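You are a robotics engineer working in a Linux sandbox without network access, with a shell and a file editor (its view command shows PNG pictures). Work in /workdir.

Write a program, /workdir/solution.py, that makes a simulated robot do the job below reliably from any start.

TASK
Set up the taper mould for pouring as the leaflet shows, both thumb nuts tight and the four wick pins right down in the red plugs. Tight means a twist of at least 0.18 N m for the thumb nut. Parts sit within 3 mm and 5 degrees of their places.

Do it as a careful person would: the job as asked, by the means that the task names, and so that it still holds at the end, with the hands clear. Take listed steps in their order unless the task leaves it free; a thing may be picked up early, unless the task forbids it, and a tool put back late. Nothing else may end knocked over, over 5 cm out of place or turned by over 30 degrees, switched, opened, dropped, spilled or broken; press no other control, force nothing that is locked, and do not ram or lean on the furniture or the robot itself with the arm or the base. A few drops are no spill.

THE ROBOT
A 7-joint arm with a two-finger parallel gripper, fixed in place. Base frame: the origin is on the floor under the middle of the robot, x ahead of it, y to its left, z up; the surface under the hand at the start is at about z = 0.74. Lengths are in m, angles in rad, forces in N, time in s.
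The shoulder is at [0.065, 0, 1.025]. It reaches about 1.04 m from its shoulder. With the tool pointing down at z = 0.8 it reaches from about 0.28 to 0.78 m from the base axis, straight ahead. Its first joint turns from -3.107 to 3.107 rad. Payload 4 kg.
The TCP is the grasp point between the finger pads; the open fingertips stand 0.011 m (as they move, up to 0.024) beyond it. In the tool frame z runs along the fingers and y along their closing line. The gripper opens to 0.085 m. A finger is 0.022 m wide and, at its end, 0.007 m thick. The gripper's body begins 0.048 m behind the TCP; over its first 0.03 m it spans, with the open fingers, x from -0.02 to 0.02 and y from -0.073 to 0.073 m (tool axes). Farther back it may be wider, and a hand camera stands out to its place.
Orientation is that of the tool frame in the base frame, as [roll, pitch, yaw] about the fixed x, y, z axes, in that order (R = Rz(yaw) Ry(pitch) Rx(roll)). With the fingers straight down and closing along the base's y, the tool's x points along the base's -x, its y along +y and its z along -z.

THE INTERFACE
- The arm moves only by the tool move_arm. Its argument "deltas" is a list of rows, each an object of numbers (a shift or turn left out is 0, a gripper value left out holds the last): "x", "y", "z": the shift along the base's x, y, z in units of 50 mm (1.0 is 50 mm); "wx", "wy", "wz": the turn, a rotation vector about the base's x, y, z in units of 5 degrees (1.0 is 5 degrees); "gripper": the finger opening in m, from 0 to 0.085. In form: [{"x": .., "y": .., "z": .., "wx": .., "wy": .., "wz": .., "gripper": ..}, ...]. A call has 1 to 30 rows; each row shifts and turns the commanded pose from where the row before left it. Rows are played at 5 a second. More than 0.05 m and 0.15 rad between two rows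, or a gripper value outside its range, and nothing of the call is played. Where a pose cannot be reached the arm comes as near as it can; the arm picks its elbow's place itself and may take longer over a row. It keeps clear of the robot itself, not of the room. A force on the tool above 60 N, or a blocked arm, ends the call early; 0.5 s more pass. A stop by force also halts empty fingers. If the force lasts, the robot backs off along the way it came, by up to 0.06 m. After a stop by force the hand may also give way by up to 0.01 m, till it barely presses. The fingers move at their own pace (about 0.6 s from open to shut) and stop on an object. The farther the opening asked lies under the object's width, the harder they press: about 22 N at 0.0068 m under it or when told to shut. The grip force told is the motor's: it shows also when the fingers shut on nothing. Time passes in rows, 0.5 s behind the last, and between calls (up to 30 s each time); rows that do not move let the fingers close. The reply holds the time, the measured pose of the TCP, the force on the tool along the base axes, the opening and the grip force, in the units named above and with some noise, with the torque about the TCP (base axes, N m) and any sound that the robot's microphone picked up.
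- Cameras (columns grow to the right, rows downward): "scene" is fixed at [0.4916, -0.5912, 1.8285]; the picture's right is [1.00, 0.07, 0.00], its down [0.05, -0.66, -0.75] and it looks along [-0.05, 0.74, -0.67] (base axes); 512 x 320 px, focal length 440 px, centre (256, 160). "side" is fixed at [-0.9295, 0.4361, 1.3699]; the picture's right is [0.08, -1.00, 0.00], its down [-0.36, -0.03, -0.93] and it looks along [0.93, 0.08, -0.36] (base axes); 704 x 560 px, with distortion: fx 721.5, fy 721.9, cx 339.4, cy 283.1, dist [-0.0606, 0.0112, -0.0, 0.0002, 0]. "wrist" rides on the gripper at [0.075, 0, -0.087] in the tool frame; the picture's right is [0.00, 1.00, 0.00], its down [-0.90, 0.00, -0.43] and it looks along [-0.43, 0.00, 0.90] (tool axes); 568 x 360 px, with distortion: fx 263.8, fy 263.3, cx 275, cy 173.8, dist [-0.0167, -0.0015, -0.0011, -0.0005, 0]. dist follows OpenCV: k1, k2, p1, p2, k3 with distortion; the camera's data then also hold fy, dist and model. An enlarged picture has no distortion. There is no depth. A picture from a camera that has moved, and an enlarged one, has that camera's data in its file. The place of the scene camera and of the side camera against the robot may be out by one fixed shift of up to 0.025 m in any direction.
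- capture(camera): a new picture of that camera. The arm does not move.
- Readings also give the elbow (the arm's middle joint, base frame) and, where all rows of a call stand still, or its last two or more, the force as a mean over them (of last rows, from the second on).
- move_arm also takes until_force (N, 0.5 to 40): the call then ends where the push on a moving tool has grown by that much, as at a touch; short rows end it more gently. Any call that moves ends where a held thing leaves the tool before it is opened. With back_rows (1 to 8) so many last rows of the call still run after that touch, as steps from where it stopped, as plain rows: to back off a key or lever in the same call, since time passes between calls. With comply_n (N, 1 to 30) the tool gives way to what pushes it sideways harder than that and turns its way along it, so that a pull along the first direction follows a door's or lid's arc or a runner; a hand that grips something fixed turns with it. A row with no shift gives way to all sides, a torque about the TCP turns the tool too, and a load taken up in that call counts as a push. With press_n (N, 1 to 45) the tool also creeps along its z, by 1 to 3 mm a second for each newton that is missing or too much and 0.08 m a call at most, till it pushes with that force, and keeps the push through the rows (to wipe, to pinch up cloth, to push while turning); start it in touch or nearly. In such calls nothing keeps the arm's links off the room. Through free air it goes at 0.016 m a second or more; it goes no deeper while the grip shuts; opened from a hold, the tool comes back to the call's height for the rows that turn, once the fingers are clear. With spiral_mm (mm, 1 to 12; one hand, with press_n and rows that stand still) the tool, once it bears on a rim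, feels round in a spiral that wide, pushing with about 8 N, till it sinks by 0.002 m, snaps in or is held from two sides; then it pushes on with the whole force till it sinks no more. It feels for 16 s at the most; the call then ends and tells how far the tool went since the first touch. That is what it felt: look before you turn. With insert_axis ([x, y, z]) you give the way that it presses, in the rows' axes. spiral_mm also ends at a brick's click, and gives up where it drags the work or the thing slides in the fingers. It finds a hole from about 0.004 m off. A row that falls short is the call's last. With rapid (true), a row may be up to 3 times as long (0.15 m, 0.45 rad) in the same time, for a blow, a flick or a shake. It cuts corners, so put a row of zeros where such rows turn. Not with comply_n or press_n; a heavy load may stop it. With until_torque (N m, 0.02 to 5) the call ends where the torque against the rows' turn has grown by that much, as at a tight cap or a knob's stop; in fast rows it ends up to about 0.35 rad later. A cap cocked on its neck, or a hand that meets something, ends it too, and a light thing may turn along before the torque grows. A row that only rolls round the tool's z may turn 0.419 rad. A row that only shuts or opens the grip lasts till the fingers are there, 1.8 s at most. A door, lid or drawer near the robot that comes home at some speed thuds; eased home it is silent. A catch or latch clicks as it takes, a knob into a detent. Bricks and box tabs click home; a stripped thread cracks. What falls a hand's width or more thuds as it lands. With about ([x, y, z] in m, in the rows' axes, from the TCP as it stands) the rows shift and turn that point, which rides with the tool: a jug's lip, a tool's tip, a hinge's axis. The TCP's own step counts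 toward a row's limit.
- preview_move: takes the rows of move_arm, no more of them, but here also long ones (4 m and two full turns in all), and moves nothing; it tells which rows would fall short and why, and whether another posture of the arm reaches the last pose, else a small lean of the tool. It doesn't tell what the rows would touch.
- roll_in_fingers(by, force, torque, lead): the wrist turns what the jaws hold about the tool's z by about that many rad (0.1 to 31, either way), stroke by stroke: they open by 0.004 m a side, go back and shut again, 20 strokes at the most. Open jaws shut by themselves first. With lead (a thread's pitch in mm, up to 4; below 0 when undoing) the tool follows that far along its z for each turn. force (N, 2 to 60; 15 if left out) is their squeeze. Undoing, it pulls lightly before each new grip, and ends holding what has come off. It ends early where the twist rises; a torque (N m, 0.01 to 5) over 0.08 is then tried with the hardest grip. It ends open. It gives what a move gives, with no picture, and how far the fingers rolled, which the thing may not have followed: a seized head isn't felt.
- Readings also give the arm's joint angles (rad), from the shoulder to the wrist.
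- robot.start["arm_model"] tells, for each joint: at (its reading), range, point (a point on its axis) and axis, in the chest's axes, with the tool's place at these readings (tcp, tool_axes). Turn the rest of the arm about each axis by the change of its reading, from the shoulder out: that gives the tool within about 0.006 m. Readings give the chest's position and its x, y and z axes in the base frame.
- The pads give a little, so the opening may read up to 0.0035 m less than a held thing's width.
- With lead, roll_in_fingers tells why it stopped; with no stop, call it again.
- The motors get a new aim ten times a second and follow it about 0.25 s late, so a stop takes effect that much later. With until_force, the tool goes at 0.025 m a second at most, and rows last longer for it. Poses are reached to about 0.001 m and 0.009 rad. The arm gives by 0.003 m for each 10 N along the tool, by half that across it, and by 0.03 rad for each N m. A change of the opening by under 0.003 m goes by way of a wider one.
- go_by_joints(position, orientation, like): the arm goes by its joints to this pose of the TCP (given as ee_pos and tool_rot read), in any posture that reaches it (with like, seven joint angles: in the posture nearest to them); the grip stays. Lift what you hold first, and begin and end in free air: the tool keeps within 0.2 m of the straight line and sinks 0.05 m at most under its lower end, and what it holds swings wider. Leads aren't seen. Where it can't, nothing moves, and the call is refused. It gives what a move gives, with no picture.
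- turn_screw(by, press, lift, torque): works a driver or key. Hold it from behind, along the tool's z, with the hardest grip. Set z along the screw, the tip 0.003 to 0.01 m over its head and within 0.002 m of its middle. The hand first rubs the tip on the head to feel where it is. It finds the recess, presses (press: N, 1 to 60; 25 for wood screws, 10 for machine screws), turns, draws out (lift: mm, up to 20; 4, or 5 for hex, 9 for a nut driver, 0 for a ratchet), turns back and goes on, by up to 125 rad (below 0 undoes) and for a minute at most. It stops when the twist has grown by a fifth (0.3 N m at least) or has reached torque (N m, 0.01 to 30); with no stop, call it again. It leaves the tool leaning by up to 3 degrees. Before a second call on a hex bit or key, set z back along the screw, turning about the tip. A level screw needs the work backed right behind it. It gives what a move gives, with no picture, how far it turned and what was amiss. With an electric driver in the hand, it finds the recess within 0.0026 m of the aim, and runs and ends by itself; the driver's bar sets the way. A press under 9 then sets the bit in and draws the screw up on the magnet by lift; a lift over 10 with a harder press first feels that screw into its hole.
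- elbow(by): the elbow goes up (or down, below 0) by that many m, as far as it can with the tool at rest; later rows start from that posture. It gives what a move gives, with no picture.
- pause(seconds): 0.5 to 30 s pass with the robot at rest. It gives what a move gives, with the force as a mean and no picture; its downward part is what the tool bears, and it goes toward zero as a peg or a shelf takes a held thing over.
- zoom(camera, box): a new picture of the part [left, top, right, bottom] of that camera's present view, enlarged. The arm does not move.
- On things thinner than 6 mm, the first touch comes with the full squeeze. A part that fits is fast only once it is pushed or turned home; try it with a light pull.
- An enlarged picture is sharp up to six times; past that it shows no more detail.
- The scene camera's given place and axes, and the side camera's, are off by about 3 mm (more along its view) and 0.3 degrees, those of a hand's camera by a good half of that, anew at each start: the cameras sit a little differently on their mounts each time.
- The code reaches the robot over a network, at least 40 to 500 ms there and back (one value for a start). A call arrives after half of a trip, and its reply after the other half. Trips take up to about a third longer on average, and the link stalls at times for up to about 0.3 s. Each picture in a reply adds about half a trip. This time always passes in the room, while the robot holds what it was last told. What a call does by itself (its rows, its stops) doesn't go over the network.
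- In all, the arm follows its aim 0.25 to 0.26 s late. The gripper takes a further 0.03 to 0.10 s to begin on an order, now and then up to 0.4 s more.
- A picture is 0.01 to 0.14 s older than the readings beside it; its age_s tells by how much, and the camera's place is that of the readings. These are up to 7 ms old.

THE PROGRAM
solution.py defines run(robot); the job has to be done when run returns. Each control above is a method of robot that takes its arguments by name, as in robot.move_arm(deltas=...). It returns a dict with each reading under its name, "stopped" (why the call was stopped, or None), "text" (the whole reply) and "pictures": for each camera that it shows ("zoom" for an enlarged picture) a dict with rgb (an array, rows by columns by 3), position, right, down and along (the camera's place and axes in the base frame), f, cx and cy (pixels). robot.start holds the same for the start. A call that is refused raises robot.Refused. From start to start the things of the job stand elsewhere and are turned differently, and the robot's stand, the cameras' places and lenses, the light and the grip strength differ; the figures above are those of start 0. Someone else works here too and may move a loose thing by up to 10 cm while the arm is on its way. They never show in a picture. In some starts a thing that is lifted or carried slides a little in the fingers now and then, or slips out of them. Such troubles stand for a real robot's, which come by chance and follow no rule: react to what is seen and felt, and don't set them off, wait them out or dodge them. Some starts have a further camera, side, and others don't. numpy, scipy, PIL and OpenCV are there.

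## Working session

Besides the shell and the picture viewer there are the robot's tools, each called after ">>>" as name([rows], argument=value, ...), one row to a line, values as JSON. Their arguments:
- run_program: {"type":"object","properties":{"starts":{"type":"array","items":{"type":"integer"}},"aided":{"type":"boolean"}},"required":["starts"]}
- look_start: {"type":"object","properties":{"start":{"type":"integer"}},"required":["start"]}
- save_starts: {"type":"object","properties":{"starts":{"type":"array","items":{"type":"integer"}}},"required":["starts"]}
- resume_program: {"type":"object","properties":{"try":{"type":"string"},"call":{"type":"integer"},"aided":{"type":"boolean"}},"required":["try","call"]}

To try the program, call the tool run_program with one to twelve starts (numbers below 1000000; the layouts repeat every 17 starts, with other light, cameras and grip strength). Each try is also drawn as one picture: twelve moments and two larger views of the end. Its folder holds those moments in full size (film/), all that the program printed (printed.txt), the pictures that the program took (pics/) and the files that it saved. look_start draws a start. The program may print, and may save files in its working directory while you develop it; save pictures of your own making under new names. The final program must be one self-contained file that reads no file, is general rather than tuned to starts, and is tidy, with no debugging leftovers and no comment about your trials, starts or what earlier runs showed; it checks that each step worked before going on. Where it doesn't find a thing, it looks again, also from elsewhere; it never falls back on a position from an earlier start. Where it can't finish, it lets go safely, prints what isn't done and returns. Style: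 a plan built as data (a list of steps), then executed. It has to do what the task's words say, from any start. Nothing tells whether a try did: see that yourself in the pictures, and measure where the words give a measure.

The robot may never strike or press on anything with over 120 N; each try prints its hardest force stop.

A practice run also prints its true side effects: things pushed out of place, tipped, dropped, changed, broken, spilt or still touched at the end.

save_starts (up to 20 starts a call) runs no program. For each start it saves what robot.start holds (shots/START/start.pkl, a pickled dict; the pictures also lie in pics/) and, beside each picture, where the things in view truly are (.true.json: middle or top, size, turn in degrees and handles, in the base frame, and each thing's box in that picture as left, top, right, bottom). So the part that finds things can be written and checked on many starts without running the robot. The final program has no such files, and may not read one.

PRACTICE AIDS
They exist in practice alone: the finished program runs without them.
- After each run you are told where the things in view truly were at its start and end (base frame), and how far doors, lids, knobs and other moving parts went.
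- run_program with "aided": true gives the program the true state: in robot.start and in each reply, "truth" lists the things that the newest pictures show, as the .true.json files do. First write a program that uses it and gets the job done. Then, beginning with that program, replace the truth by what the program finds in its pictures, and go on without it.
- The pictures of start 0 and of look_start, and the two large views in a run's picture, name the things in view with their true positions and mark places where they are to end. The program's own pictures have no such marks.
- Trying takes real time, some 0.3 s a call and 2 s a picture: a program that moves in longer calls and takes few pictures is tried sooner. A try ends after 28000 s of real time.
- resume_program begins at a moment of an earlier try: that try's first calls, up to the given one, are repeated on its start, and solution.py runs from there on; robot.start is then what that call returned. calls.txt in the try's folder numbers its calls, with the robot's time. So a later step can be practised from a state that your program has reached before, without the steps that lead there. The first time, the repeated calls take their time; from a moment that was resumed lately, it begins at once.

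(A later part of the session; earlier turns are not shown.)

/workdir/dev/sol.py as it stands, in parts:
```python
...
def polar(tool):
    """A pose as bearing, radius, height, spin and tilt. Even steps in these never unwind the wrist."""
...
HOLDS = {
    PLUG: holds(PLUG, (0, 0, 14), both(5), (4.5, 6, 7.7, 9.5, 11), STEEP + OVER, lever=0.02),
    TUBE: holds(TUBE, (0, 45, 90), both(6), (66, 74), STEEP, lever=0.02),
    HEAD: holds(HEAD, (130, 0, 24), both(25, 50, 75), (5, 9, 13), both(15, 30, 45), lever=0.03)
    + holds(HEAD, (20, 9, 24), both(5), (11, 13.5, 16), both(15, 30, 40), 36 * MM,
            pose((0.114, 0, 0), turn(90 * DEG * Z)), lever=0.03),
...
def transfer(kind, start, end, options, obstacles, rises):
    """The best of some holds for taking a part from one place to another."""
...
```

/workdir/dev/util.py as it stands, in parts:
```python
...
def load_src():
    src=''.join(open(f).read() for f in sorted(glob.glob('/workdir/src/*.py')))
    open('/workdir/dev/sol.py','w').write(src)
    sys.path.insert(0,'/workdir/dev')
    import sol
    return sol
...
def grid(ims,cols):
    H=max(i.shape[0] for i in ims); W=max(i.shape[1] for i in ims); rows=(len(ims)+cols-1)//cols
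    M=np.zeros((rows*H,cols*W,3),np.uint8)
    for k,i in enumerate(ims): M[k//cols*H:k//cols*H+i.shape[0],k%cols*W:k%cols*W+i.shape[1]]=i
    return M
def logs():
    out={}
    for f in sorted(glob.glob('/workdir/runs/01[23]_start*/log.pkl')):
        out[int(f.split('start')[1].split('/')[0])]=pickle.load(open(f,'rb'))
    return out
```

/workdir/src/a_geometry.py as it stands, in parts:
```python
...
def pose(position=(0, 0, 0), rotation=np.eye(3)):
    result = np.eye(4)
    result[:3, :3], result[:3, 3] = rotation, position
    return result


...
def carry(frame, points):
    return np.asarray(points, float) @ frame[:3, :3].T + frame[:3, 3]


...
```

```bash
cd /workdir; cat dev/util.py dev/collect2.py dev/tfind.py dev/tplan.py
```

```text
import sys, glob, pickle, json, importlib, os
import numpy as np, cv2
np.set_printoptions(precision=2,suppress=True,sign=' ',floatmode='fixed',linewidth=170)
def load_src():
    src=''.join(open(f).read() for f in sorted(glob.glob('/workdir/src/*.py')))
    open('/workdir/dev/sol.py','w').write(src)
    sys.path.insert(0,'/workdir/dev')
    import sol
    return sol
def pic(path):
    c=json.load(open(path[:-4]+'.json')); c['rgb']=cv2.imread(path)[...,::-1].copy(); return c
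def draw(S,kind,place,view,im=None,col=(0,255,0),scale=1,reach=3):
    if im is None: im=cv2.resize(np.clip(view.rgb[...,::-1],0,255).astype('u1'),None,fx=scale,fy=scale,interpolation=cv2.INTER_CUBIC)
    P=S.model_edges(kind,S.carry(S.inverse(place),view.eye))[0]; W=S.carry(place,P); W=W[view.shows(W)]
    for u in view.project(W): cv2.circle(im,tuple(int(round(k)) for k in ((u+.5)*scale-.5)*16),16,(255,0,255),-1,cv2.LINE_AA,4)
    m=S.match_edges(kind,place,view,reach)
    for u in m.pixels: cv2.circle(im,tuple(int(round(k)) for k in ((u+.5)*scale-.5)*16),16,col,-1,cv2.LINE_AA,4)
    return im
def grid(ims,cols):
    H=max(i.shape[0] for i in ims); W=max(i.shape[1] for i in ims); rows=(len(ims)+cols-1)//cols
    M=np.zeros((rows*H,cols*W,3),np.uint8)
    for k,i in enumerate(ims): M[k//cols*H:k//cols*H+i.shape[0],k%cols*W:k%cols*W+i.shape[1]]=i
    return M
def logs():
    out={}
    for f in sorted(glob.glob('/workdir/runs/01[23]_start*/log.pkl')):
        out[int(f.split('start')[1].split('/')[0])]=pickle.load(open(f,'rb'))
    return out
import pickle
def run(robot):
    arm=Arm(robot); log=[]
    def snap(tag,box):
        z=robot.zoom(camera='wrist',box=box); log.append((tag,arm.tool,arm.width,z['pictures']['zoom']))
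    def station(b):
        R=pointing(b+math.pi/2,-0.21); c=np.array([0.06+0.5*math.cos(b),0.5*math.sin(b),1.24])
        return pose(c-R@LENS[:3,3],R)
    arm.shift((1.14-arm.tool[2,3])*Z)
    bs=np.radians(np.arange(-57,115,19))
    if bearing(arm.tool[:3,3])>0.5: bs=bs[::-1]
    arm.repose(station(bearing(arm.tool[:3,3])))
    for b in bs:
        arm.follow(sweep(arm.tool,station(b)),opening=0.085); snap('survey',[45,0,385,215])
    B=[t for t in robot.start['truth'] if t['name']=='mould base'][0]; c=np.array(B['centre']); c[2]=0.758
    bb=bearing(c); yaw=math.radians(B['yaw'])
    def look(heading,pitch,dist):
        R=pointing(heading,pitch); v=R@np.array([-math.sin(0.21),0,math.cos(0.21)])
        return pose(c-v*dist-R@LENS[:3,3],R)
    for rel,pitch,dist in ((-2.1,0.3,0.36),(-0.8,-0.7,0.36),(0.8,0.3,0.36),(2.1,-0.7,0.36)):
        t=look(bb+math.pi+rel,pitch,dist)
        if joints(t) is None: continue
        arm.follow(sweep(arm.tool,t)); snap('base',[105,0,445,215])
    for h in (yaw+math.pi/2,yaw-math.pi/2):
        R=pointing(h); t=pose(c+0.07*Z-0.04*R[:,0],R)
        if joints(t) is None: continue
        arm.follow(sweep(arm.tool,shifted(t,0.14*Z))); snap('mid',[105,0,445,215])
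        arm.go(t,until_force=10); snap('near',[30,0,520,310]); arm.shift(0.14*Z)
    pickle.dump((robot.start['truth'],log),open('log.pkl','wb'))
import sys; sys.path.insert(0,'/workdir/dev')
from util import *
import time
S=load_src(); L=logs()
N={'base':'mould base','plug':'tip plug','tube':'mould tube','head':'pouring head','guide':'pin guide','pin':'wick pin','nut':'thumb nut','leaflet':'x'}
def views(s):
    T,log=L[s]
    V=[S.View(z).behind([(tool,S.hand(w+.002))]) for t,tool,w,z in log if t=='survey']
    B=S.Chart(V,(0.35,0.2),0.75).find(S.BASE,1)[0]
    m,p,q=S.calibrate(S.BASE,S.pose([*B[:2,3],0.74],S.turn(np.arctan2(B[1,0],B[0,0])*S.Z)),[S.View(z).behind([(tool,S.hand(w+.002))]) for t,tool,w,z in log if t!='survey'])
    for v in V: v.camera=v.camera@m
    return V,S.Chart(V,(0.35,0.2),0.75).bench_under(p[:3,3])
if __name__=='__main__':
  for s,(T,log) in L.items():
    if len(sys.argv)>1 and str(s) not in sys.argv: continue
    V,bench=views(s)
    print('==',s)
    for kind in S.SIGNS:
        if kind is S.BASE: continue
        t0=time.time(); C=S.Chart(V,(0.35,0.2),0.75,bench); F=C.find(kind,kind.count)
        if kind is S.LEAFLET and F: V=[v.behind([(F[0],[S.block(218,(-6,315),(-2,14))])]) for v in V]
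        tr=[np.array(t['centre']) for t in T if t['name']==N[kind.name]]
        mid=(kind.skin.max(0)+kind.skin.min(0))/2
        err=lambda p:min([1000*np.linalg.norm(S.carry(p,mid)-c) for c in tr]+[999])
        print(' %-7s %d %.0fs'%(kind.name,len(F),time.time()-t0),' '.join('%s%d:%.2f/%.2f(%.0f,%.0f)'%('*' if any(p is f for f in F) else '',i,sc,q,err(p),np.degrees(S.lean(p))) for i,sc,p,q in sorted(C.dbg,key=lambda d:-d[3]*d[1])[:kind.count+2]))
import sys; sys.path.insert(0,'/workdir/dev')
from util import *
import time
t0=time.time(); S=load_src(); print('load %.1f'%(time.time()-t0),{k.name:len(v) for k,v in S.HOLDS.items()})
from tfind import views,L
for s in L:
    if len(sys.argv)>1 and str(s) not in sys.argv: continue
    V,bench=views(s); things=[]
    for kind in S.SIGNS:
        C=S.Chart(V,(0.35,0.2),0.75,bench); F=C.find(kind,kind.count)
        if kind is S.LEAFLET and F: V=[v.behind([(F[0],[S.block(218,(-6,315),(-2,14))])]) for v in V]
        things+=[(kind,p) for p in F]
    fx=C.fixtures(); pts,room=C.clearings()
    pickle.dump(([(k.name,p) for k,p in things],fx,pts,room),open(f'/tmp/w{s}.pkl','wb'))
    print(s,[(k.name,sum(a is k for a,_ in things)) for k in S.SIGNS if sum(a is k for a,_ in things)!=k.count],len(fx),len(pts))
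```

```bash
cd /workdir; ls runs runs/012_start59 runs/012_start59/* | head -80; ls start0/pics shots | head -60; cat dev/exp1.py
```

```text
runs/012_start59/calls.txt
runs/012_start59/film.png
runs/012_start59/log.pkl
runs/012_start59/printed.txt
runs/012_start59/solution.py

runs:
002_start0
003_start0
004_start10
006_start10
007_start10
008_start10
009_start0
009_start1
009_start15
009_start19
009_start24
009_start28
009_start31
009_start5
010_start1
010_start10
011_start10
012_start51
012_start52
012_start53
012_start54
012_start55
012_start56
012_start57
012_start58
012_start59
013_start51
013_start55
013_start56
013_start66

runs/012_start59:
calls.txt
film
film.png
log.pkl
pics
printed.txt
solution.py

runs/012_start59/film:
00_0s.png
01_15s.png
02_20s.png
03_26s.png
04_32s.png
05_41s.png
06_41s.png
07_49s.png
08_59s.png
09_67s.png
10_74s.png
11_76s.png

runs/012_start59/pics:
000_scene.json
000_scene.png
000_side.json
000_side.png
000_wrist.json
000_wrist.png
005_zoom.json
005_zoom.png
007_zoom.json
007_zoom.png
010_zoom.json
010_zoom.png
012_zoom.json
012_zoom.png
014_zoom.json
014_zoom.png
017_zoom.json
017_zoom.png
shots:
0
1
10
1000
1001
1002
1003
11
12
13
14
15
16
17
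18
2
22
3
32
34
35
39
4
49
5
6
7
8
9

start0/pics:
000_scene.json
000_scene.png
000_side.json
000_side.png
000_wrist.json
000_wrist.png
import math, pickle
import numpy as np
from scipy.spatial.transform import Rotation as Rot
def rz(a): return Rot.from_rotvec([0,0,a]).as_matrix()
def ry(a): return Rot.from_rotvec([0,a,0]).as_matrix()
def down(yaw,pitch=0.): return rz(math.radians(yaw))@ry(-math.radians(pitch))@np.diag([-1.,1,-1])
np.set_printoptions(precision=4,suppress=True)
class Arm:
    def __init__(s,robot):
        s.r=robot; s.last=robot.start
        s.p=np.array(robot.start['ee_pos']); s.R=Rot.from_euler('xyz',robot.start['tool_rot']).as_matrix()
    def go(s,p,R=None,step=0.045,g=None,tail=1,**k):
        R=s.R if R is None else R; p=np.array(p,float)
        d=p-s.p; w=Rot.from_matrix(R@s.R.T).as_rotvec()
        n=max(1,math.ceil(max(np.linalg.norm(d)/step,np.linalg.norm(w)/0.14)))
        dd=d/n/.05; w=np.degrees(w)/n/5
        row=dict(x=dd[0],y=dd[1],z=dd[2],wx=w[0],wy=w[1],wz=w[2])
        if g is not None: row['gripper']=g
        r=s.last=s.r.move_arm(deltas=[row]*n+[{}]*tail,**k)
        if r['stopped']:
            u=d/np.linalg.norm(d); s.p=s.p+u*((np.array(r['ee_pos'])-s.p)@u); s.R=R
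        else: s.p,s.R=p,R
        return r
    def grip(s,w):
        s.last=s.r.move_arm(deltas=[dict(gripper=w),{}]); return s.last
    def say(s,tag):
        r=s.last; print(tag,np.array(r['ee_pos']),'F',r['wrist_force'],'M',r['moment'],'w',r['gripper_width'],r['grip_force'],'t',r.get('clock'),(r['stopped'] or '')[:60], 'SOUND' if 'sound' in r['text'] or 'hear' in r['text'] else '')
    def zoom(s,box=(157,90,393,240)): return s.r.zoom(camera='wrist',box=list(box))
    def sync(s):
        s.p=np.array(s.last['ee_pos'])
def tip(w): return 0.011+math.sqrt(0.05715**2-(0.0376-(0.0854-w)/2)**2)-0.043
BC=np.array([0.4496,-0.1574]); BY=2.4
def on(x): return BC+x*np.array([math.cos(math.radians(BY)),math.sin(math.radians(BY))])
def move(a,name,xy,zfoot,lift,w,yaw0,yaw1,to,zrim,zlow,open_w,high=1.0):
    """lift: fingertip above the part's foot"""
    off=lift+tip(w)
    a.go([*a.p[:2],high]); a.go([*xy,high],down(yaw0),g=open_w)
    a.go([*xy,zfoot+off+0.03]); a.go([*xy,zfoot+off],until_force=6,tail=0); a.say(name+' at')
    a.grip(0.0); a.say(' grip')
    a.go([*xy,high]); a.say(' up'); a.zoom()
    a.go([*to,high],down(yaw1)); a.go([*to,zrim+off+0.004]); a.zoom()
    a.go([*to,zlow+off],step=0.003,until_force=5,tail=0); a.say(' touch foot %.4f'%(a.last['ee_pos'][2]-off))
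    r=a.last=a.r.move_arm(deltas=[{}]*5,press_n=12,spiral_mm=3); a.sync(); a.say(' spiral foot %.4f'%(a.last['ee_pos'][2]-off)); print('   ',r['text'][-420:].replace('\n',' | '))
    a.zoom()
    return off
def run(robot):
    a=Arm(robot); a.go(a.p+[0,0,0.05]); a.go([0.42,0.1,1.05],down(90))
    for xy,x,yaw in (((0.4262,0.157),-0.023,90),((0.438,0.033),0.023,90),((0.495,0.283),-0.069,48),((0.473,0.348),0.069,134)):
        move(a,'plug',xy,0.74,0.008,0.029,130,yaw,on(x),0.758,0.748,0.045); a.grip(0.036)
    for xy,x in (((0.53,0.0335),-0.069),((0.349,-0.017),-0.023),((0.623,0.005),0.023),((0.709,0.225),0.069)):
        move(a,'tube',xy,0.74,0.065,0.026,180,182.4,on(x),0.778,0.76,0.045,1.04); a.grip(0.045)
    move(a,'head',(0.6265,0.242),0.74,0.006,0.048,88.3,182.4,on(0),0.894,0.835,0.07,1.0); a.grip(0.065)
    move(a,'guide',(0.6492,-0.39),0.752,0.001,0.02,88.4,182.4,on(0),0.894,0.85,0.04,1.0); a.grip(0.04)
    move(a,'nut',(0.427,-0.293),0.74,0.003,0.026,120,92,on(-0.115),0.894,0.87,0.045,1.0)
    for k in range(3):
        r=a.last=robot.roll_in_fingers(by=31,force=15,torque=0.25,lead=1); a.sync(); a.say('roll'); print(r['text'])
        a.zoom()
    a.R=Rot.from_euler('xyz',a.last['tool_rot']).as_matrix()
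    a.grip(0.05)
    a.go([*a.p[:2],1.1]); robot.capture(camera='scene')
```

View /workdir/start0/pics/000_scene.png

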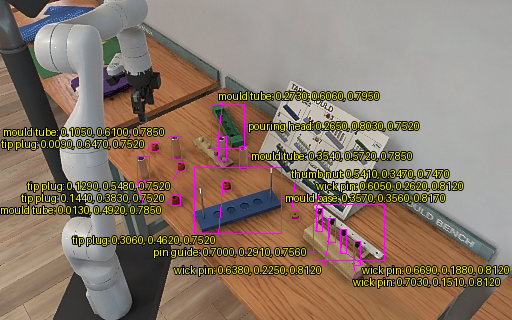

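```bash
cd /workdir; cat runs/011_start10/printed.txt | cut -c1-260 | head -90; tail -30 runs/011_start10/calls.txt | cut -c1-200
```

```text
plug at [0.4246 0.1553 0.7722] F [-0.1, 0.3, 1.2] M [0.0, 0.0, -0.02] w 0.0453 0.1 t 12.5  
 grip [0.4248 0.1551 0.773 ] F [0.7, 0.2, 0.8] M [0.01, 0.03, -0.01] w 0.0289 36.0 t 14.0  
 up [0.4245 0.1565 0.9978] F [1.0, -0.8, 1.0] M [0.03, 0.0, -0.02] w 0.0289 36.1 t 16.2  
 touch foot 0.7528 [ 0.4266 -0.1579  0.7852] F [0.7, -0.3, 0.8] M [0.03, 0.0, -0.01] w 0.0289 35.7 t 23.9 stopped in row 5: the force on the tool changed by as much a 
 spiral foot 0.7527 [ 0.4263 -0.1594  0.7851] F [0.4, 0.3, 1.0] M [0.02, 0.0, 0.03] w 0.0289 35.2 t 31.8 stopped in row 5: it sank and bears again, or is held from t 
    -0.253, 0.623, 0.243, 2.012, -0.305, 0.541, -0.824] | elbow: [0.2987, -0.066, 1.3648] | joints allow a turn about the tool's z of: [2.967, -5.236] | the tool went since the first touch: [-0.0006, -0.0017, 0.0002] | chest position: [-0.0, -0.0, 1.0245] | ch
plug at [0.4367 0.0321 0.7721] F [0.7, -0.1, 0.0] M [0.01, 0.01, -0.03] w 0.0458 0.0 t 42.0  
 grip [0.437  0.0322 0.7725] F [0.2, 0.1, -0.6] M [-0.05, 0.02, -0.01] w 0.0287 35.5 t 43.7  
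 up [0.4362 0.0319 1.0002] F [-0.4, -1.2, -1.0] M [0.01, 0.01, -0.04] w 0.0287 36.1 t 46.0  
 touch foot 0.7526 [ 0.4721 -0.1571  0.785 ] F [0.3, 0.4, 0.1] M [0.0, -0.03, -0.03] w 0.0287 35.5 t 53.2 stopped in row 5: the force on the tool changed by as much a 
 spiral foot 0.7526 [ 0.4732 -0.156   0.785 ] F [-0.3, -0.7, 1.1] M [0.02, 0.04, 0.02] w 0.0287 35.0 t 62.6 stopped in row 5: it sank and bears again, or is held from t 
     [-0.175, 0.684, 0.281, 1.868, -0.307, 0.634, -0.876] | elbow: [0.323, -0.0506, 1.3489] | joints allow a turn about the tool's z of: [2.967, -5.236] | the tool went since the first touch: [0.0006, 0.0012, 0.0003] | chest position: [-0.0, -0.0, 1.0245] | ch
plug at [0.4957 0.283  0.7722] F [0.2, -0.8, -1.0] M [-0.06, 0.02, -0.02] w 0.0455 0.1 t 74.0  
 grip [0.4956 0.283  0.7726] F [1.3, -0.1, 0.7] M [-0.01, -0.02, 0.0] w 0.0287 36.0 t 75.5  
 up [0.4948 0.2836 0.9991] F [-0.5, -0.5, 0.0] M [0.02, -0.01, 0.02] w 0.0287 36.0 t 77.8  
 touch foot 0.7575 [ 0.3823 -0.162   0.7899] F [0.3, -0.1, 0.5] M [0.0, -0.01, 0.01] w 0.0287 35.4 t 85.8 stopped in row 3: the force on the tool changed by as much a 
 spiral foot 0.7521 [ 0.3805 -0.1596  0.7845] F [0.2, 0.1, 0.6] M [0.0, 0.04, 0.01] w 0.0287 36.0 t 97.3 stopped in row 5: it sank and bears again, or is held from t 
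    -0.164, 0.592, 0.408, 2.15, -0.482, 0.492, -1.297] | elbow: [0.2915, -0.0449, 1.3719] | joints allow a turn about the tool's z of: [2.443, -5.934] | the tool went since the first touch: [-0.0013, 0.0013, -0.0044] | chest position: [-0.0, -0.0, 1.0245] | ch
plug at [0.4737 0.3483 0.7742] F [-0.2, -0.3, -0.7] M [0.02, -0.01, -0.02] w 0.0454 0.1 t 109.0  
 grip [0.4739 0.3483 0.7748] F [0.3, -0.1, -0.1] M [0.0, 0.05, 0.01] w 0.0288 36.1 t 111.0  
 up [0.4737 0.3499 1.002 ] F [1.2, -0.4, 0.4] M [-0.01, 0.04, 0.0] w 0.0288 36.0 t 113.2  
 touch foot 0.7583 [ 0.5188 -0.1549  0.7907] F [1.7, -0.1, -0.1] M [-0.03, -0.02, -0.02] w 0.0288 35.8 t 121.7 stopped in row 4: the force on the tool changed by as much a 
 spiral foot 0.7547 [ 0.5201 -0.1562  0.7871] F [0.0, 0.9, 0.2] M [0.01, -0.02, 0.03] w 0.0288 35.8 t 132.1 stopped in row 5: it sank and bears again, or is held from t 
    -0.229, 0.744, 0.168, 1.691, -0.182, 0.735, -0.222] | elbow: [0.3383, -0.0731, 1.3326] | joints allow a turn about the tool's z of: [3.491, -4.363] | the tool went since the first touch: [0.0011, -0.0011, 0.0003] | chest position: [-0.0, -0.0, 1.0245] | ch
tube at [0.5308 0.032  0.8298] F [0.1, 0.2, 0.6] M [0.0, 0.02, 0.0] w 0.0457 0.0 t 142.7  
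 grip [0.5309 0.0318 0.8306] F [-1.2, -0.5, 0.0] M [-0.04, -0.02, 0.04] w 0.0252 35.7 t 144.2  
 up [0.5318 0.031  1.04  ] F [0.8, 0.2, -1.0] M [0.03, 0.02, 0.0] w 0.0252 35.6 t 146.3  
 touch foot 0.7763 [ 0.3817 -0.1622  0.8659] F [0.1, 0.6, -0.9] M [0.0, -0.01, -0.02] w 0.0252 35.6 t 153.2 stopped in row 4: the force on the tool changed by as much a 
 spiral foot 0.7659 [ 0.3791 -0.1621  0.8555] F [0.4, -0.4, 6.1] M [-0.05, -0.01, 0.0] w 0.0252 35.6 t 171.5  
     [-0.16, 1.76, 7.06] | moment: [-0.05, -0.01, 0.0] | gripper_width: 0.0252 | grip_force: 35.6 | joint angles: [-0.391, 0.401, 0.101, 2.073, -0.058, 0.675, 0.648] | elbow: [0.2111, -0.0678, 1.4098] | joints allow a turn about the tool's z of: [4.887, -3.665
tube at [ 0.35   -0.0172  0.8275] F [-0.3, 0.1, -0.8] M [0.03, 0.02, -0.02] w 0.0455 0.0 t 182.1  
 grip [ 0.3499 -0.0173  0.8275] F [-1.1, 0.2, 0.5] M [0.0, 0.03, 0.0] w 0.0261 35.7 t 183.8  
 up [ 0.3492 -0.0167  1.0367] F [0.4, -0.1, 0.0] M [0.01, -0.04, 0.04] w 0.0261 35.8 t 185.8  
 touch foot 0.7637 [ 0.4266 -0.1569  0.8533] F [-0.2, -0.1, -0.1] M [-0.02, 0.01, 0.01] w 0.0261 36.1 t 193.2 stopped in row 8: the force on the tool changed by as much a 
 spiral foot 0.7626 [ 0.4266 -0.1558  0.8522] F [0.5, -5.2, 7.5] M [-0.43, 0.05, 0.04] w 0.0252 35.8 t 210.7  
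     force: [0.25, -0.37, 7.41] | moment: [-0.43, 0.05, 0.04] | gripper_width: 0.0252 | grip_force: 35.8 | joint angles: [-0.33, 0.478, 0.084, 1.944, -0.031, 0.73, 0.538] | elbow: [0.246, -0.0717, 1.4002] | joints allow a turn about the tool's z of: [4.712, -3
tube at [0.6216 0.009  0.8247] F [-0.2, -0.1, 0.0] M [0.04, 0.01, -0.04] w 0.0452 0.1 t 221.6  
 grip [0.6216 0.0089 0.8247] F [0.7, -0.6, -0.4] M [0.03, -0.01, -0.01] w 0.0252 35.7 t 223.2  
 up [0.6235 0.0068 1.0379] F [0.5, -0.7, 0.0] M [0.02, -0.02, -0.01] w 0.0252 35.8 t 225.3  
 touch foot 0.7704 [ 0.4718 -0.1532  0.86  ] F [-0.5, -0.3, 0.5] M [0.0, -0.03, -0.03] w 0.0252 35.6 t 232.4 stopped in row 6: the force on the tool changed by as much a 
 spiral foot 0.7697 [ 0.4727 -0.1517  0.8593] F [-1.6, -1.6, 7.7] M [-0.22, 0.09, -0.03] w 0.0252 36.1 t 249.8  
    e: [0.04, -0.46, 7.35] | moment: [-0.22, 0.09, -0.03] | gripper_width: 0.0252 | grip_force: 36.1 | joint angles: [-0.316, 0.539, 0.042, 1.794, -0.009, 0.822, 0.482] | elbow: [0.2639, -0.0748, 1.386] | joints allow a turn about the tool's z of: [4.538, -3.6
tube at [0.685  0.1943 0.8221] F [0.1, 0.2, 1.1] M [-0.02, 0.0, 0.01] w 0.0452 0.0 t 262.3  
 grip [0.6851 0.1941 0.8224] F [0.1, 0.2, 1.0] M [-0.01, -0.01, -0.04] w 0.0 29.2 t 264.0  
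 up [0.6882 0.1933 1.0332] F [-0.5, 0.0, 0.0] M [0.01, 0.0, -0.01] w 0.0 28.5 t 266.3  
 touch foot 0.7529 [ 0.4963 -0.1864  0.8425] F [0.1, -0.3, 1.1] M [0.02, 0.03, -0.01] w 0.0 28.8 t 275.2  
 spiral foot 0.6923 [ 0.4947 -0.1897  0.7819] F [3.5, -1.8, 6.2] M [-0.03, -0.14, -0.05] w 0.0 28.8 t 296.3  
     | mean force: [-0.58, -0.11, 6.48] | moment: [-0.03, -0.14, -0.05] | gripper_width: 0.0 | grip_force: 28.8 | joint angles: [-0.394, 0.728, 0.024, 1.747, -0.014, 0.667, 0.562] | elbow: [0.3177, -0.113, 1.34] | joints allow a turn about the tool's z of: [4.
head at [0.6233 0.2433 0.7618] F [-0.3, 0.2, -0.1] M [0.01, 0.03, -0.04] w 0.0704 0.0 t 308.7  
 grip [0.6237 0.2438 0.7638] F [-2.1, -1.5, 2.9] M [-0.05, -0.13, -0.04] w 0.0477 35.4 t 310.6  
 up [0.6244 0.2412 0.995 ] F [-0.1, -0.1, -3.5] M [0.01, 0.03, 0.0] w 0.0477 34.9 t 312.9  
 touch foot 0.8903 [ 0.4468 -0.1566  0.9182] F [0.3, 0.2, -3.1] M [0.01, 0.07, 0.03] w 0.0477 35.5 t 320.6 stopped in row 4: the force on the tool changed by as much a 
 spiral foot 0.8899 [ 0.447  -0.1543  0.9178] F [-3.4, 0.4, 6.2] M [-0.02, 0.03, -0.24] w 0.0477 35.4 t 338.1  
    : [-0.24, -0.1, 4.78] | moment: [-0.02, 0.03, -0.24] | gripper_width: 0.0477 | grip_force: 35.4 | joint angles: [-0.572, 0.426, -0.271, 1.78, 0.143, 0.969, 0.393] | elbow: [0.2032, -0.0985, 1.4099] | joints allow a turn about the tool's z of: [4.712, -3.66
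guide at [ 0.6295 -0.3679  0.7823] F [0.6, 0.2, 0.5] M [-0.04, -0.04, 0.02] w 0.0397 0.0 t 351.0 stopped in row 1: the force on the tool changed by as much a 
 grip [ 0.6302 -0.3673  0.7839] F [0.9, 0.7, 3.5] M [-0.05, -0.01, -0.03] w 0.0 28.3 t 352.6  
 up [ 0.6286 -0.3678  0.9982] F [-0.5, 0.3, 0.4] M [-0.02, 0.0, 0.03] w 0.0 29.3 t 355.2  
 touch foot 0.8488 [ 0.4311 -0.1348  0.8747] F [0.0, -0.9, 0.3] M [-0.01, 0.01, 0.05] w 0.0 28.5 t 365.9  
 spiral foot 0.8475 [ 0.4322 -0.1325  0.8734] F [1.0, -0.2, 7.0] M [-0.06, 0.02, 0.02] w 0.0 29.2 t 383.4  
    force: [0.05, 0.76, 7.91] | moment: [-0.06, 0.02, 0.02] | gripper_width: 0.0 | grip_force: 29.2 | joint angles: [-0.353, 0.435, -0.014, 1.927, 0.01, 0.789, 0.616] | elbow: [0.2236, -0.0671, 1.4069] | joints allow a turn about the tool's z of: [4.887, -3.49
nut at [ 0.4264 -0.2913  0.764 ] F [0.8, 0.5, -0.5] M [0.0, 0.01, 0.02] w 0.0451 0.0 t 394.6  
 grip [ 0.4265 -0.2914  0.7643] F [0.2, 0.5, 0.2] M [0.0, 0.02, 0.03] w 0.0238 35.5 t 396.3  
 up [ 0.4265 -0.2925  0.9953] F [0.4, -0.2, 0.4] M [0.03, 0.06, 0.02] w 0.0238 35.5 t 398.6  
 touch foot 0.8906 [ 0.3333 -0.1623  0.9182] F [0.2, 0.0, 0.0] M [0.02, -0.01, -0.02] w 0.0238 35.5 t 404.3 stopped in row 3: the force on the tool changed by as much a 
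 spiral foot 0.8842 [ 0.3341 -0.1595  0.9118] F [-0.6, 0.0, 0.2] M [0.02, 0.04, 0.0] w 0.0238 35.6 t 408.2 stopped in row 5: it sank and bears again, or is held from t 
     [-0.288, 0.22, 0.307, 2.108, -0.108, 0.841, -0.616] | elbow: [0.1464, -0.0311, 1.4374] | joints allow a turn about the tool's z of: [3.84, -5.236] | the tool went since the first touch: [0.0008, 0.0028, -0.0065] | chest position: [-0.0, -0.0, 1.0245] | ch
roll [ 0.3347 -0.161   0.9097] F [-0.8, 0.2, -0.1] M [-0.03, 0.01, 0.01] w 0.0368 0.0 t 472.6  
clock: 472.6
ee_pos: [0.3347, -0.161, 0.9097]
tool_rot: [3.128, -0.021, 1.512]
wrist_force: [-0.8, 0.2, -0.1]
mean force: [-0.12, -0.02, 0.03]
moment: [-0.03, 0.01, 0.01]
gripper_width: 0.0368
grip_force: 0.0
joint angles: [0.466, 0.922, 1.826, 2.147, -0.909, 1.431, -3.058]
elbow: [0.3662, 0.1418, 1.2753]
chest position: [-0.0, -0.0, 1.0245]
chest axes: [[1.0, 0.0, 0.0], [0.0, 1.0, 0.0], [0.0, 0.0, 1.0]]
fingers rolled: 16.057
strokes: 6
roll [ 0.3346 -0.1615  0.9065] F [0.4, -0.2, -0.5] M [-0.01, 0.03, -0.03] w 0.0368 0.1 t 543.9  
clock: 543.9
ee_pos: [0.3346, -0.1615, 0.9065]
tool_rot: [3.126, -0.009, 1.519]
wrist_force: [0.4, -0.2, -0.5]
mean force: [0.04, 0.09, -0.13]
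moment: [-0.01, 0.03, -0.03]
gripper_width: 0.0368
grip_force: 0.1
135 355.6 s zoom
136 359.6 s move_arm
137 361.1 s move_arm
138 361.4 s zoom
139 365.9 s move_arm
140 383.4 s move_arm
141 383.7 s zoom
142 386.1 s move_arm
143 387.8 s move_arm
144 390.5 s move_arm
145 392.6 s move_arm
146 394.6 s move_arm
147 396.3 s move_arm
148 398.6 s move_arm
149 398.9 s zoom
150 400.9 s move_arm
151 402.4 s move_arm
152 402.7 s zoom
153 404.3 s move_arm
154 408.2 s move_arm
155 408.6 s zoom
156 472.6 s roll_in_fingers
157 473.0 s zoom
158 543.9 s roll_in_fingers
159 544.2 s zoom
160 584.7 s roll_in_fingers
161 585.1 s zoom
162 586.7 s move_arm
163 588.8 s move_arm
164 589.1 s capture
```

```bash
cd /workdir; cat > /tmp/t1.py <<'E'
import sys; sys.path.insert(0,'/workdir/dev')
from util import *
S=load_src(); L=logs()
for s in (59,52):
    T,log=L[s]
    print(s,[(t['name'],np.round(t['centre'],3).tolist(),t.get('yaw')) for t in T if t['name'] in('mould base','pouring head')])
    ims=[cv2.resize(z['rgb'][...,::-1],None,fx=.6,fy=.6,interpolation=cv2.INTER_AREA) for t,tool,w,z in log if t=='survey']
    cv2.imwrite(f'/tmp/s{s}.png',grid(ims,4)); print(ims[0].shape,len(ims))
E
python3 /tmp/t1.py
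```

```text
59 [('mould base', [0.446, 0.046, 0.817], -174.0), ('pouring head', [0.633, 0.296, 0.752], -89.0)]
(214, 341, 3) 10
52 [('mould base', [0.495, 0.015, 0.817], 180.0), ('pouring head', [0.768, 0.486, 0.752], 116.0)]
(214, 341, 3) 10
```

View /tmp/s59.png

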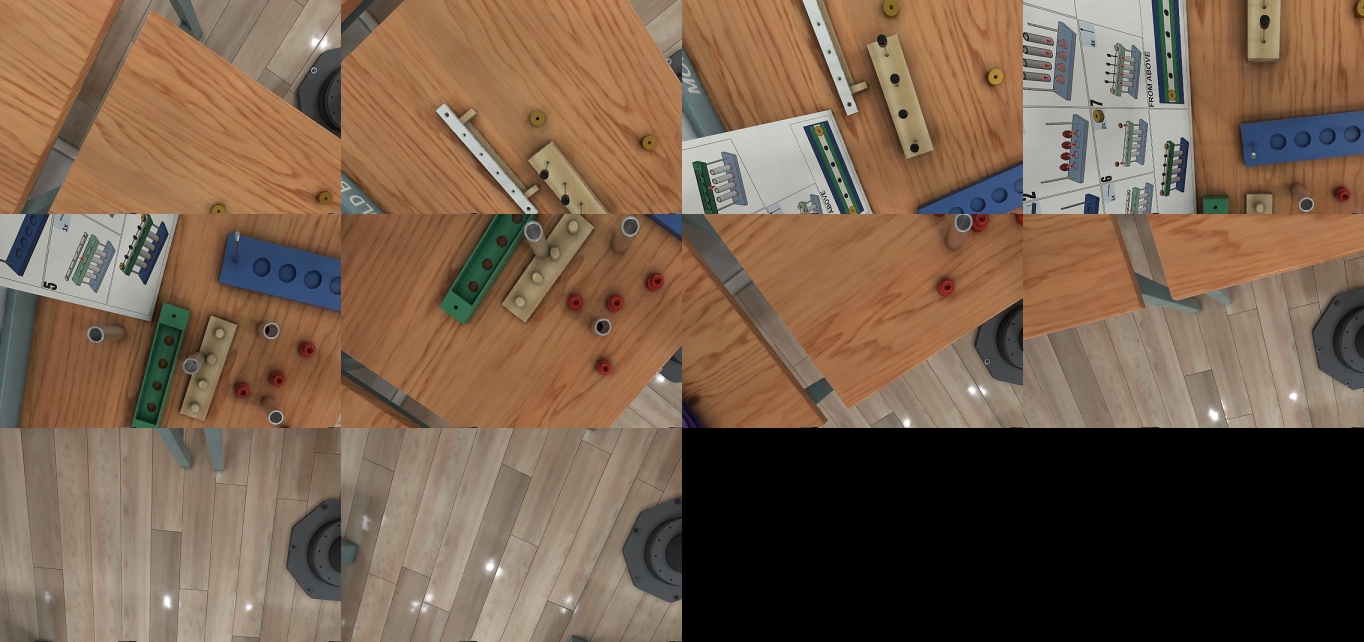

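View /tmp/s52.png

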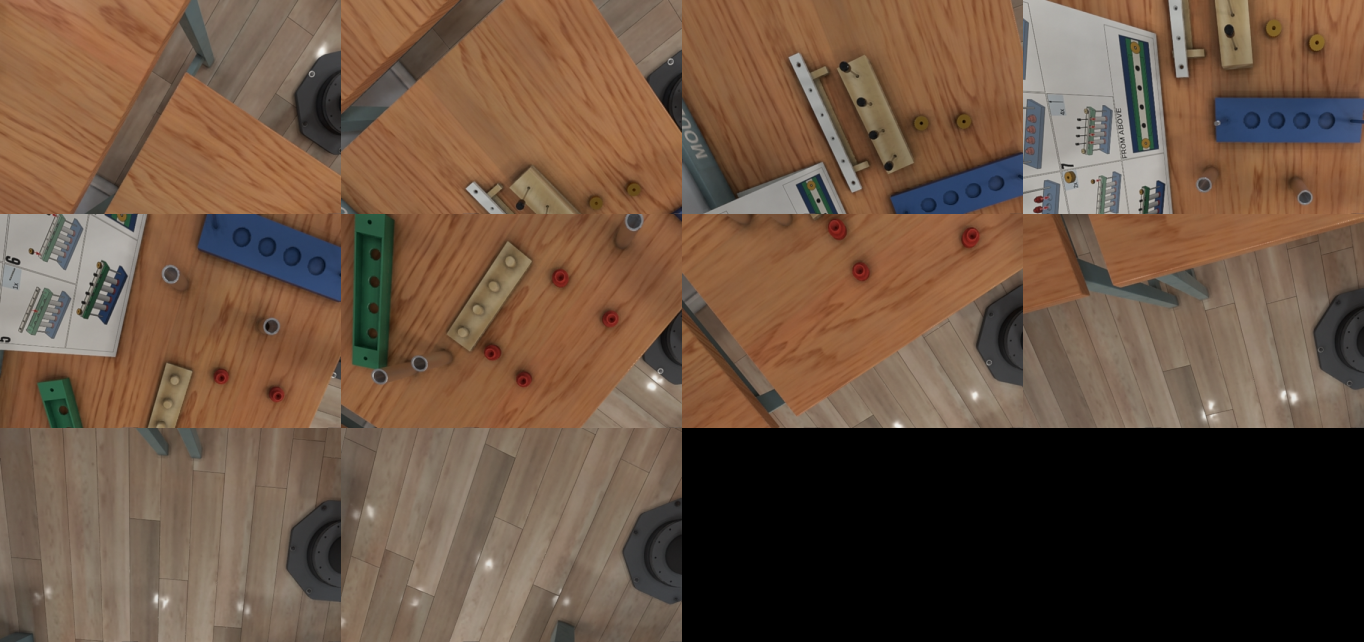

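```bash
cd /workdir; ls /tmp/w*.pkl; cat > /tmp/t2.py <<'E'
import sys; sys.path.insert(0,'/workdir/dev')
from util import *
import time
t0=time.time(); S=load_src(); print('load %.1f'%(time.time()-t0),{k.name:(len(v),sum(h.square for h in v)) for k,v in S.HOLDS.items()})
K={k.name:k for k in S.SIGNS}
for s in (53,57,58):
    things,fx,pts,room=pickle.load(open(f'/tmp/w{s}.pkl','rb'))
    things=[(K[n],p) for n,p in things]
    base=[p for k,p in things if k is S.BASE][0]
    seats={S.PLUG:(S.SOCKETS,12,18),S.TUBE:(S.SOCKETS,26,36),S.HEAD:((0,),110,154),S.GUIDE:((0,),134,154),S.NUT:(S.STUDS,147.5,154),S.PIN:(S.SOCKETS,25,142)}
    print('==',s,base[:2,3])
    for kind,(xs,foot,entry) in seats.items():
        for x in xs:
            end=base@S.pose((x/1e3,0,foot/1e3)); best=None; t0=time.time()
            for i,(k,p) in enumerate(things):
                if k is not kind or abs(p[2,3]-end[2,3])<1e-6: continue
                obs=np.vstack([S.carry(q,kk.skin) for j,(kk,q) in enumerate(things) if j!=i]+[fx])
                tr=S.transfer(kind,p,end,[h for h in S.HOLDS[kind] if h.square or kind in(S.GUIDE,S.PIN)],obs,(0.04,(entry-foot+10)/1e3))
                if best is None or tr.cost<best[0].cost: best=(tr,i)
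            tr,i=best; p=things[i][1]
            print(kind.name,x,'r %.2f'%np.hypot(*p[:2,3]),'cost %.2f'%tr.cost,'%.1fs'%(time.time()-t0),*( [np.round(tr.hold.tool[:3,3]*1e3),'pick',S.polar(tr.pick.tool)[3:],tr.pick.opening,'drop',S.polar(tr.drop.tool)[3:]] if tr.hold else []))
            things[i]=(kind,end)
E
python3 /tmp/t2.py
```

```text
/tmp/w52.pkl
/tmp/w53.pkl
/tmp/w57.pkl
/tmp/w58.pkl
load 2.8 {'plug': (141, np.int64(3)), 'tube': (42, np.int64(2)), 'head': (175, np.int64(3)), 'guide': (90, np.int64(2)), 'nut': (101, np.int64(3)), 'pin': (100, np.int64(4))}
== 53 [ 0.57  0.15]
plug -23 r 0.57 cost 1.25 2.2s [  0.00   0.00  32.00] pick [ 0.10  0.01 -0.00] 0.04680000000000001 drop [ 0.03 -0.01 -0.01]
plug 23 r 0.58 cost 1.25 2.3s [  0.00   0.00  32.00] pick [ 0.03 -0.01 -0.01] 0.04680000000000001 drop [-0.04 -0.01 -0.01]
plug -69 r 0.56 cost 2.28 2.5s [  0.00   0.00  32.00] pick [ 0.02  0.01  0.00] 0.04680000000000001 drop [ 0.38 -0.01 -0.01]
plug 69 r 0.64 cost 2.28 2.8s [  0.00   0.00  32.00] pick [ 0.11  0.01  0.00] 0.04680000000000001 drop [ 0.15 -0.01 -0.01]
tube -23 r 0.47 cost 0.01 0.2s [  0.00   0.00  90.00] pick [-0.05  0.00 -0.00] 0.044000000000000004 drop [ 0.03 -0.01 -0.01]
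tube 23 r 0.58 cost 0.02 0.2s [  0.00   0.00  90.00] pick [ 0.03 -0.01 -0.01] 0.044000000000000004 drop [-0.04 -0.01 -0.01]
tube -69 r 0.65 cost 0.02 0.2s [  0.00   0.00  90.00] pick [-0.08  0.00 -0.00] 0.044000000000000004 drop [ 0.38 -0.01 -0.01]
tube 69 r 0.60 cost 0.02 0.2s [  0.00   0.00  90.00] pick [-0.04 -0.01 -0.01] 0.044000000000000004 drop [ 0.15 -0.01 -0.01]
head 0 r 0.84 cost inf 0.0s
guide 0 r 0.67 cost 0.76 0.9s [  0.00   0.00  26.00] pick [-1.31  0.02 -0.05] 0.038000000000000006 drop [ 1.04 -0.01 -0.01]
nut -115 r 0.48 cost 0.01 0.3s [  0.00   0.00  28.00] pick [ 0.05  0.00  0.00] 0.0434 drop [-0.06 -0.01 -0.01]
nut 115 r 0.37 cost 0.02 0.1s [  0.00   0.00  28.00] pick [-0.05  0.00 -0.00] 0.0434 drop [ 0.09 -0.01 -0.01]
pin -23 r 0.56 cost 0.33 16.0s [   0.00    0.00  144.00] pick [ 0.23  0.00  0.01] 0.030600000000000002 drop [ 0.03 -0.01 -0.01]
pin 23 r 0.58 cost 0.33 18.4s [   0.00    0.00  144.00] pick [ 0.06 -0.00 -0.01] 0.030600000000000002 drop [-0.04 -0.01 -0.01]
pin -69 r 0.60 cost 0.35 18.8s [   0.00    0.00  144.00] pick [-0.12 -0.00 -0.01] 0.030600000000000002 drop [ 0.64 -0.01 -0.01]
pin 69 r 0.55 cost 0.34 21.5s [   0.00    0.00  144.00] pick [-0.12  0.00  0.01] 0.030600000000000002 drop [ 0.41 -0.01 -0.01]
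== 57 [ 0.48 -0.08]
plug -23 r 0.69 cost 1.24 2.4s [  0.00   0.00  32.00] pick [-0.01  0.01  0.00] 0.04680000000000001 drop [-0.07 -0.00 -0.00]
plug 23 r 0.46 cost 1.24 2.7s [  0.00   0.00  32.00] pick [-0.07 -0.00 -0.00] 0.04680000000000001 drop [-0.12 -0.00 -0.00]
plug -69 r 0.51 cost 2.26 2.7s [  0.00   0.00  32.00] pick [-0.12 -0.00 -0.00] 0.04680000000000001 drop [-0.28 -0.00 -0.00]
plug 69 r 0.53 cost 2.27 2.7s [  0.00   0.00  32.00] pick [-0.11  0.00  0.01] 0.04680000000000001 drop [-0.42 -0.00 -0.00]
tube -23 r 0.45 cost 0.01 0.2s [  0.00   0.00  90.00] pick [ 0.02  0.00 -0.00] 0.044000000000000004 drop [-0.07 -0.00 -0.00]
tube 23 r 0.46 cost 0.01 0.2s [  0.00   0.00  90.00] pick [-0.07 -0.00 -0.00] 0.044000000000000004 drop [-0.12 -0.00 -0.00]
tube -69 r 0.51 cost 0.01 0.2s [  0.00   0.00  90.00] pick [-0.12 -0.00 -0.00] 0.044000000000000004 drop [-0.02 -0.00 -0.00]
tube 69 r 0.42 cost 0.01 0.2s [  0.00   0.00  90.00] pick [-0.02 -0.00 -0.00] 0.044000000000000004 drop [ 0.11 -0.00 -0.00]
head 0 r 0.69 cost 0.28 0.0s [  0.00   0.00  26.00] pick [ 1.15 -0.00 -0.01] 0.066 drop [ 0.43 -0.00 -0.00]
guide 0 r 0.72 cost 0.72 0.8s [  0.00   0.00  26.00] pick [-1.08  0.03 -0.06] 0.038000000000000006 drop [ 0.43 -0.00 -0.00]
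nut -115 r 0.53 cost 0.02 1.2s [  0.00   0.00  28.00] pick [-0.49  0.00  0.00] 0.0434 drop [ 0.05 -0.00 -0.00]
nut 115 r 0.38 cost 0.01 1.0s [  0.00   0.00  28.00] pick [ 0.05 -0.00 -0.00] 0.0434 drop [ 0.07 -0.00 -0.00]
pin -23 r 0.60 cost 0.31 14.4s [   0.00    0.00  144.00] pick [-0.12 -0.00  0.00] 0.030600000000000002 drop [-0.07 -0.00 -0.00]
pin 23 r 0.46 cost 0.32 15.7s [   0.00    0.00  144.00] pick [-0.07 -0.00 -0.00] 0.030600000000000002 drop [-0.12 -0.00 -0.00]
pin -69 r 0.51 cost 0.31 14.9s [   0.00    0.00  144.00] pick [-0.12 -0.00 -0.00] 0.030600000000000002 drop [-0.02 -0.00 -0.00]
pin 69 r 0.42 cost 0.31 15.2s [   0.00    0.00  144.00] pick [-0.02 -0.00 -0.00] 0.030600000000000002 drop [ 0.11 -0.00 -0.00]
== 58 [ 0.49  0.42]
plug -23 r 0.58 cost 1.26 1.9s [  0.00   0.00  32.00] pick [ 0.03  0.01  0.00] 0.04680000000000001 drop [ 0.06 -0.01 -0.02]
plug 23 r 0.64 cost 1.27 2.3s [  0.00   0.00  32.00] pick [ 0.06 -0.01 -0.02] 0.04680000000000001 drop [-0.02 -0.01 -0.02]
plug -69 r 0.40 cost 2.30 2.5s [  0.00   0.00  32.00] pick [-0.08  0.00  0.01] 0.04680000000000001 drop [-0.65 -0.00 -0.02]
plug 69 r 0.40 cost 2.30 3.1s [  0.00   0.00  32.00] pick [-0.11  0.00  0.01] 0.04680000000000001 drop [ 0.69 -0.01 -0.02]
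tube -23 r 0.54 cost 0.03 0.4s [  0.00   0.00  90.00] pick [-0.07  0.00  0.00] 0.044000000000000004 drop [ 0.06 -0.01 -0.02]
tube 23 r 0.64 cost 0.04 0.5s [  0.00   0.00  90.00] pick [ 0.06 -0.01 -0.02] 0.044000000000000004 drop [-0.02 -0.01 -0.02]
tube -69 r 0.55 cost 0.05 0.5s [  0.00   0.00  90.00] pick [ 0.15 -0.01  0.00] 0.044000000000000004 drop [-0.65 -0.00 -0.02]
tube 69 r 0.64 cost 0.06 0.5s [  0.00   0.00  90.00] pick [-0.02 -0.01 -0.02] 0.044000000000000004 drop [ 0.69 -0.01 -0.02]
head 0 r 0.84 cost inf 0.0s
guide 0 r 0.78 cost 1.36 1.2s [  0.00   0.00  28.00] pick [-1.14  0.02 -0.03] 0.038000000000000006 drop [-1.55 -0.01 -0.02]
nut -115 r 0.55 cost 0.02 0.3s [  0.00   0.00  28.00] pick [ 0.11 -0.00  0.00] 0.0434 drop [-0.05 -0.00 -0.02]
nut 115 r 0.55 cost 0.03 0.3s [  0.00   0.00  28.00] pick [-0.56 -0.00  0.00] 0.0434 drop [ 0.09 -0.01 -0.01]
pin -23 r 0.53 cost 0.33 8.0s [   0.00    0.00  144.00] pick [ 0.09  0.00  0.00] 0.030600000000000002 drop [ 0.06 -0.01 -0.02]
pin 23 r 0.68 cost 0.33 9.9s [   0.00    0.00  144.00] pick [-0.08 -0.00 -0.01] 0.030600000000000002 drop [-0.02 -0.01 -0.02]
pin -69 r 0.64 cost 0.40 11.2s [   0.00    0.00  144.00] pick [-0.73 -0.01 -0.02] 0.030600000000000002 drop [-0.91 -0.00 -0.02]
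pin 69 r 0.64 cost 0.38 11.0s [   0.00    0.00  144.00] pick [-0.02 -0.01 -0.02] 0.030600000000000002 drop [ 0.95 -0.01 -0.02]
```

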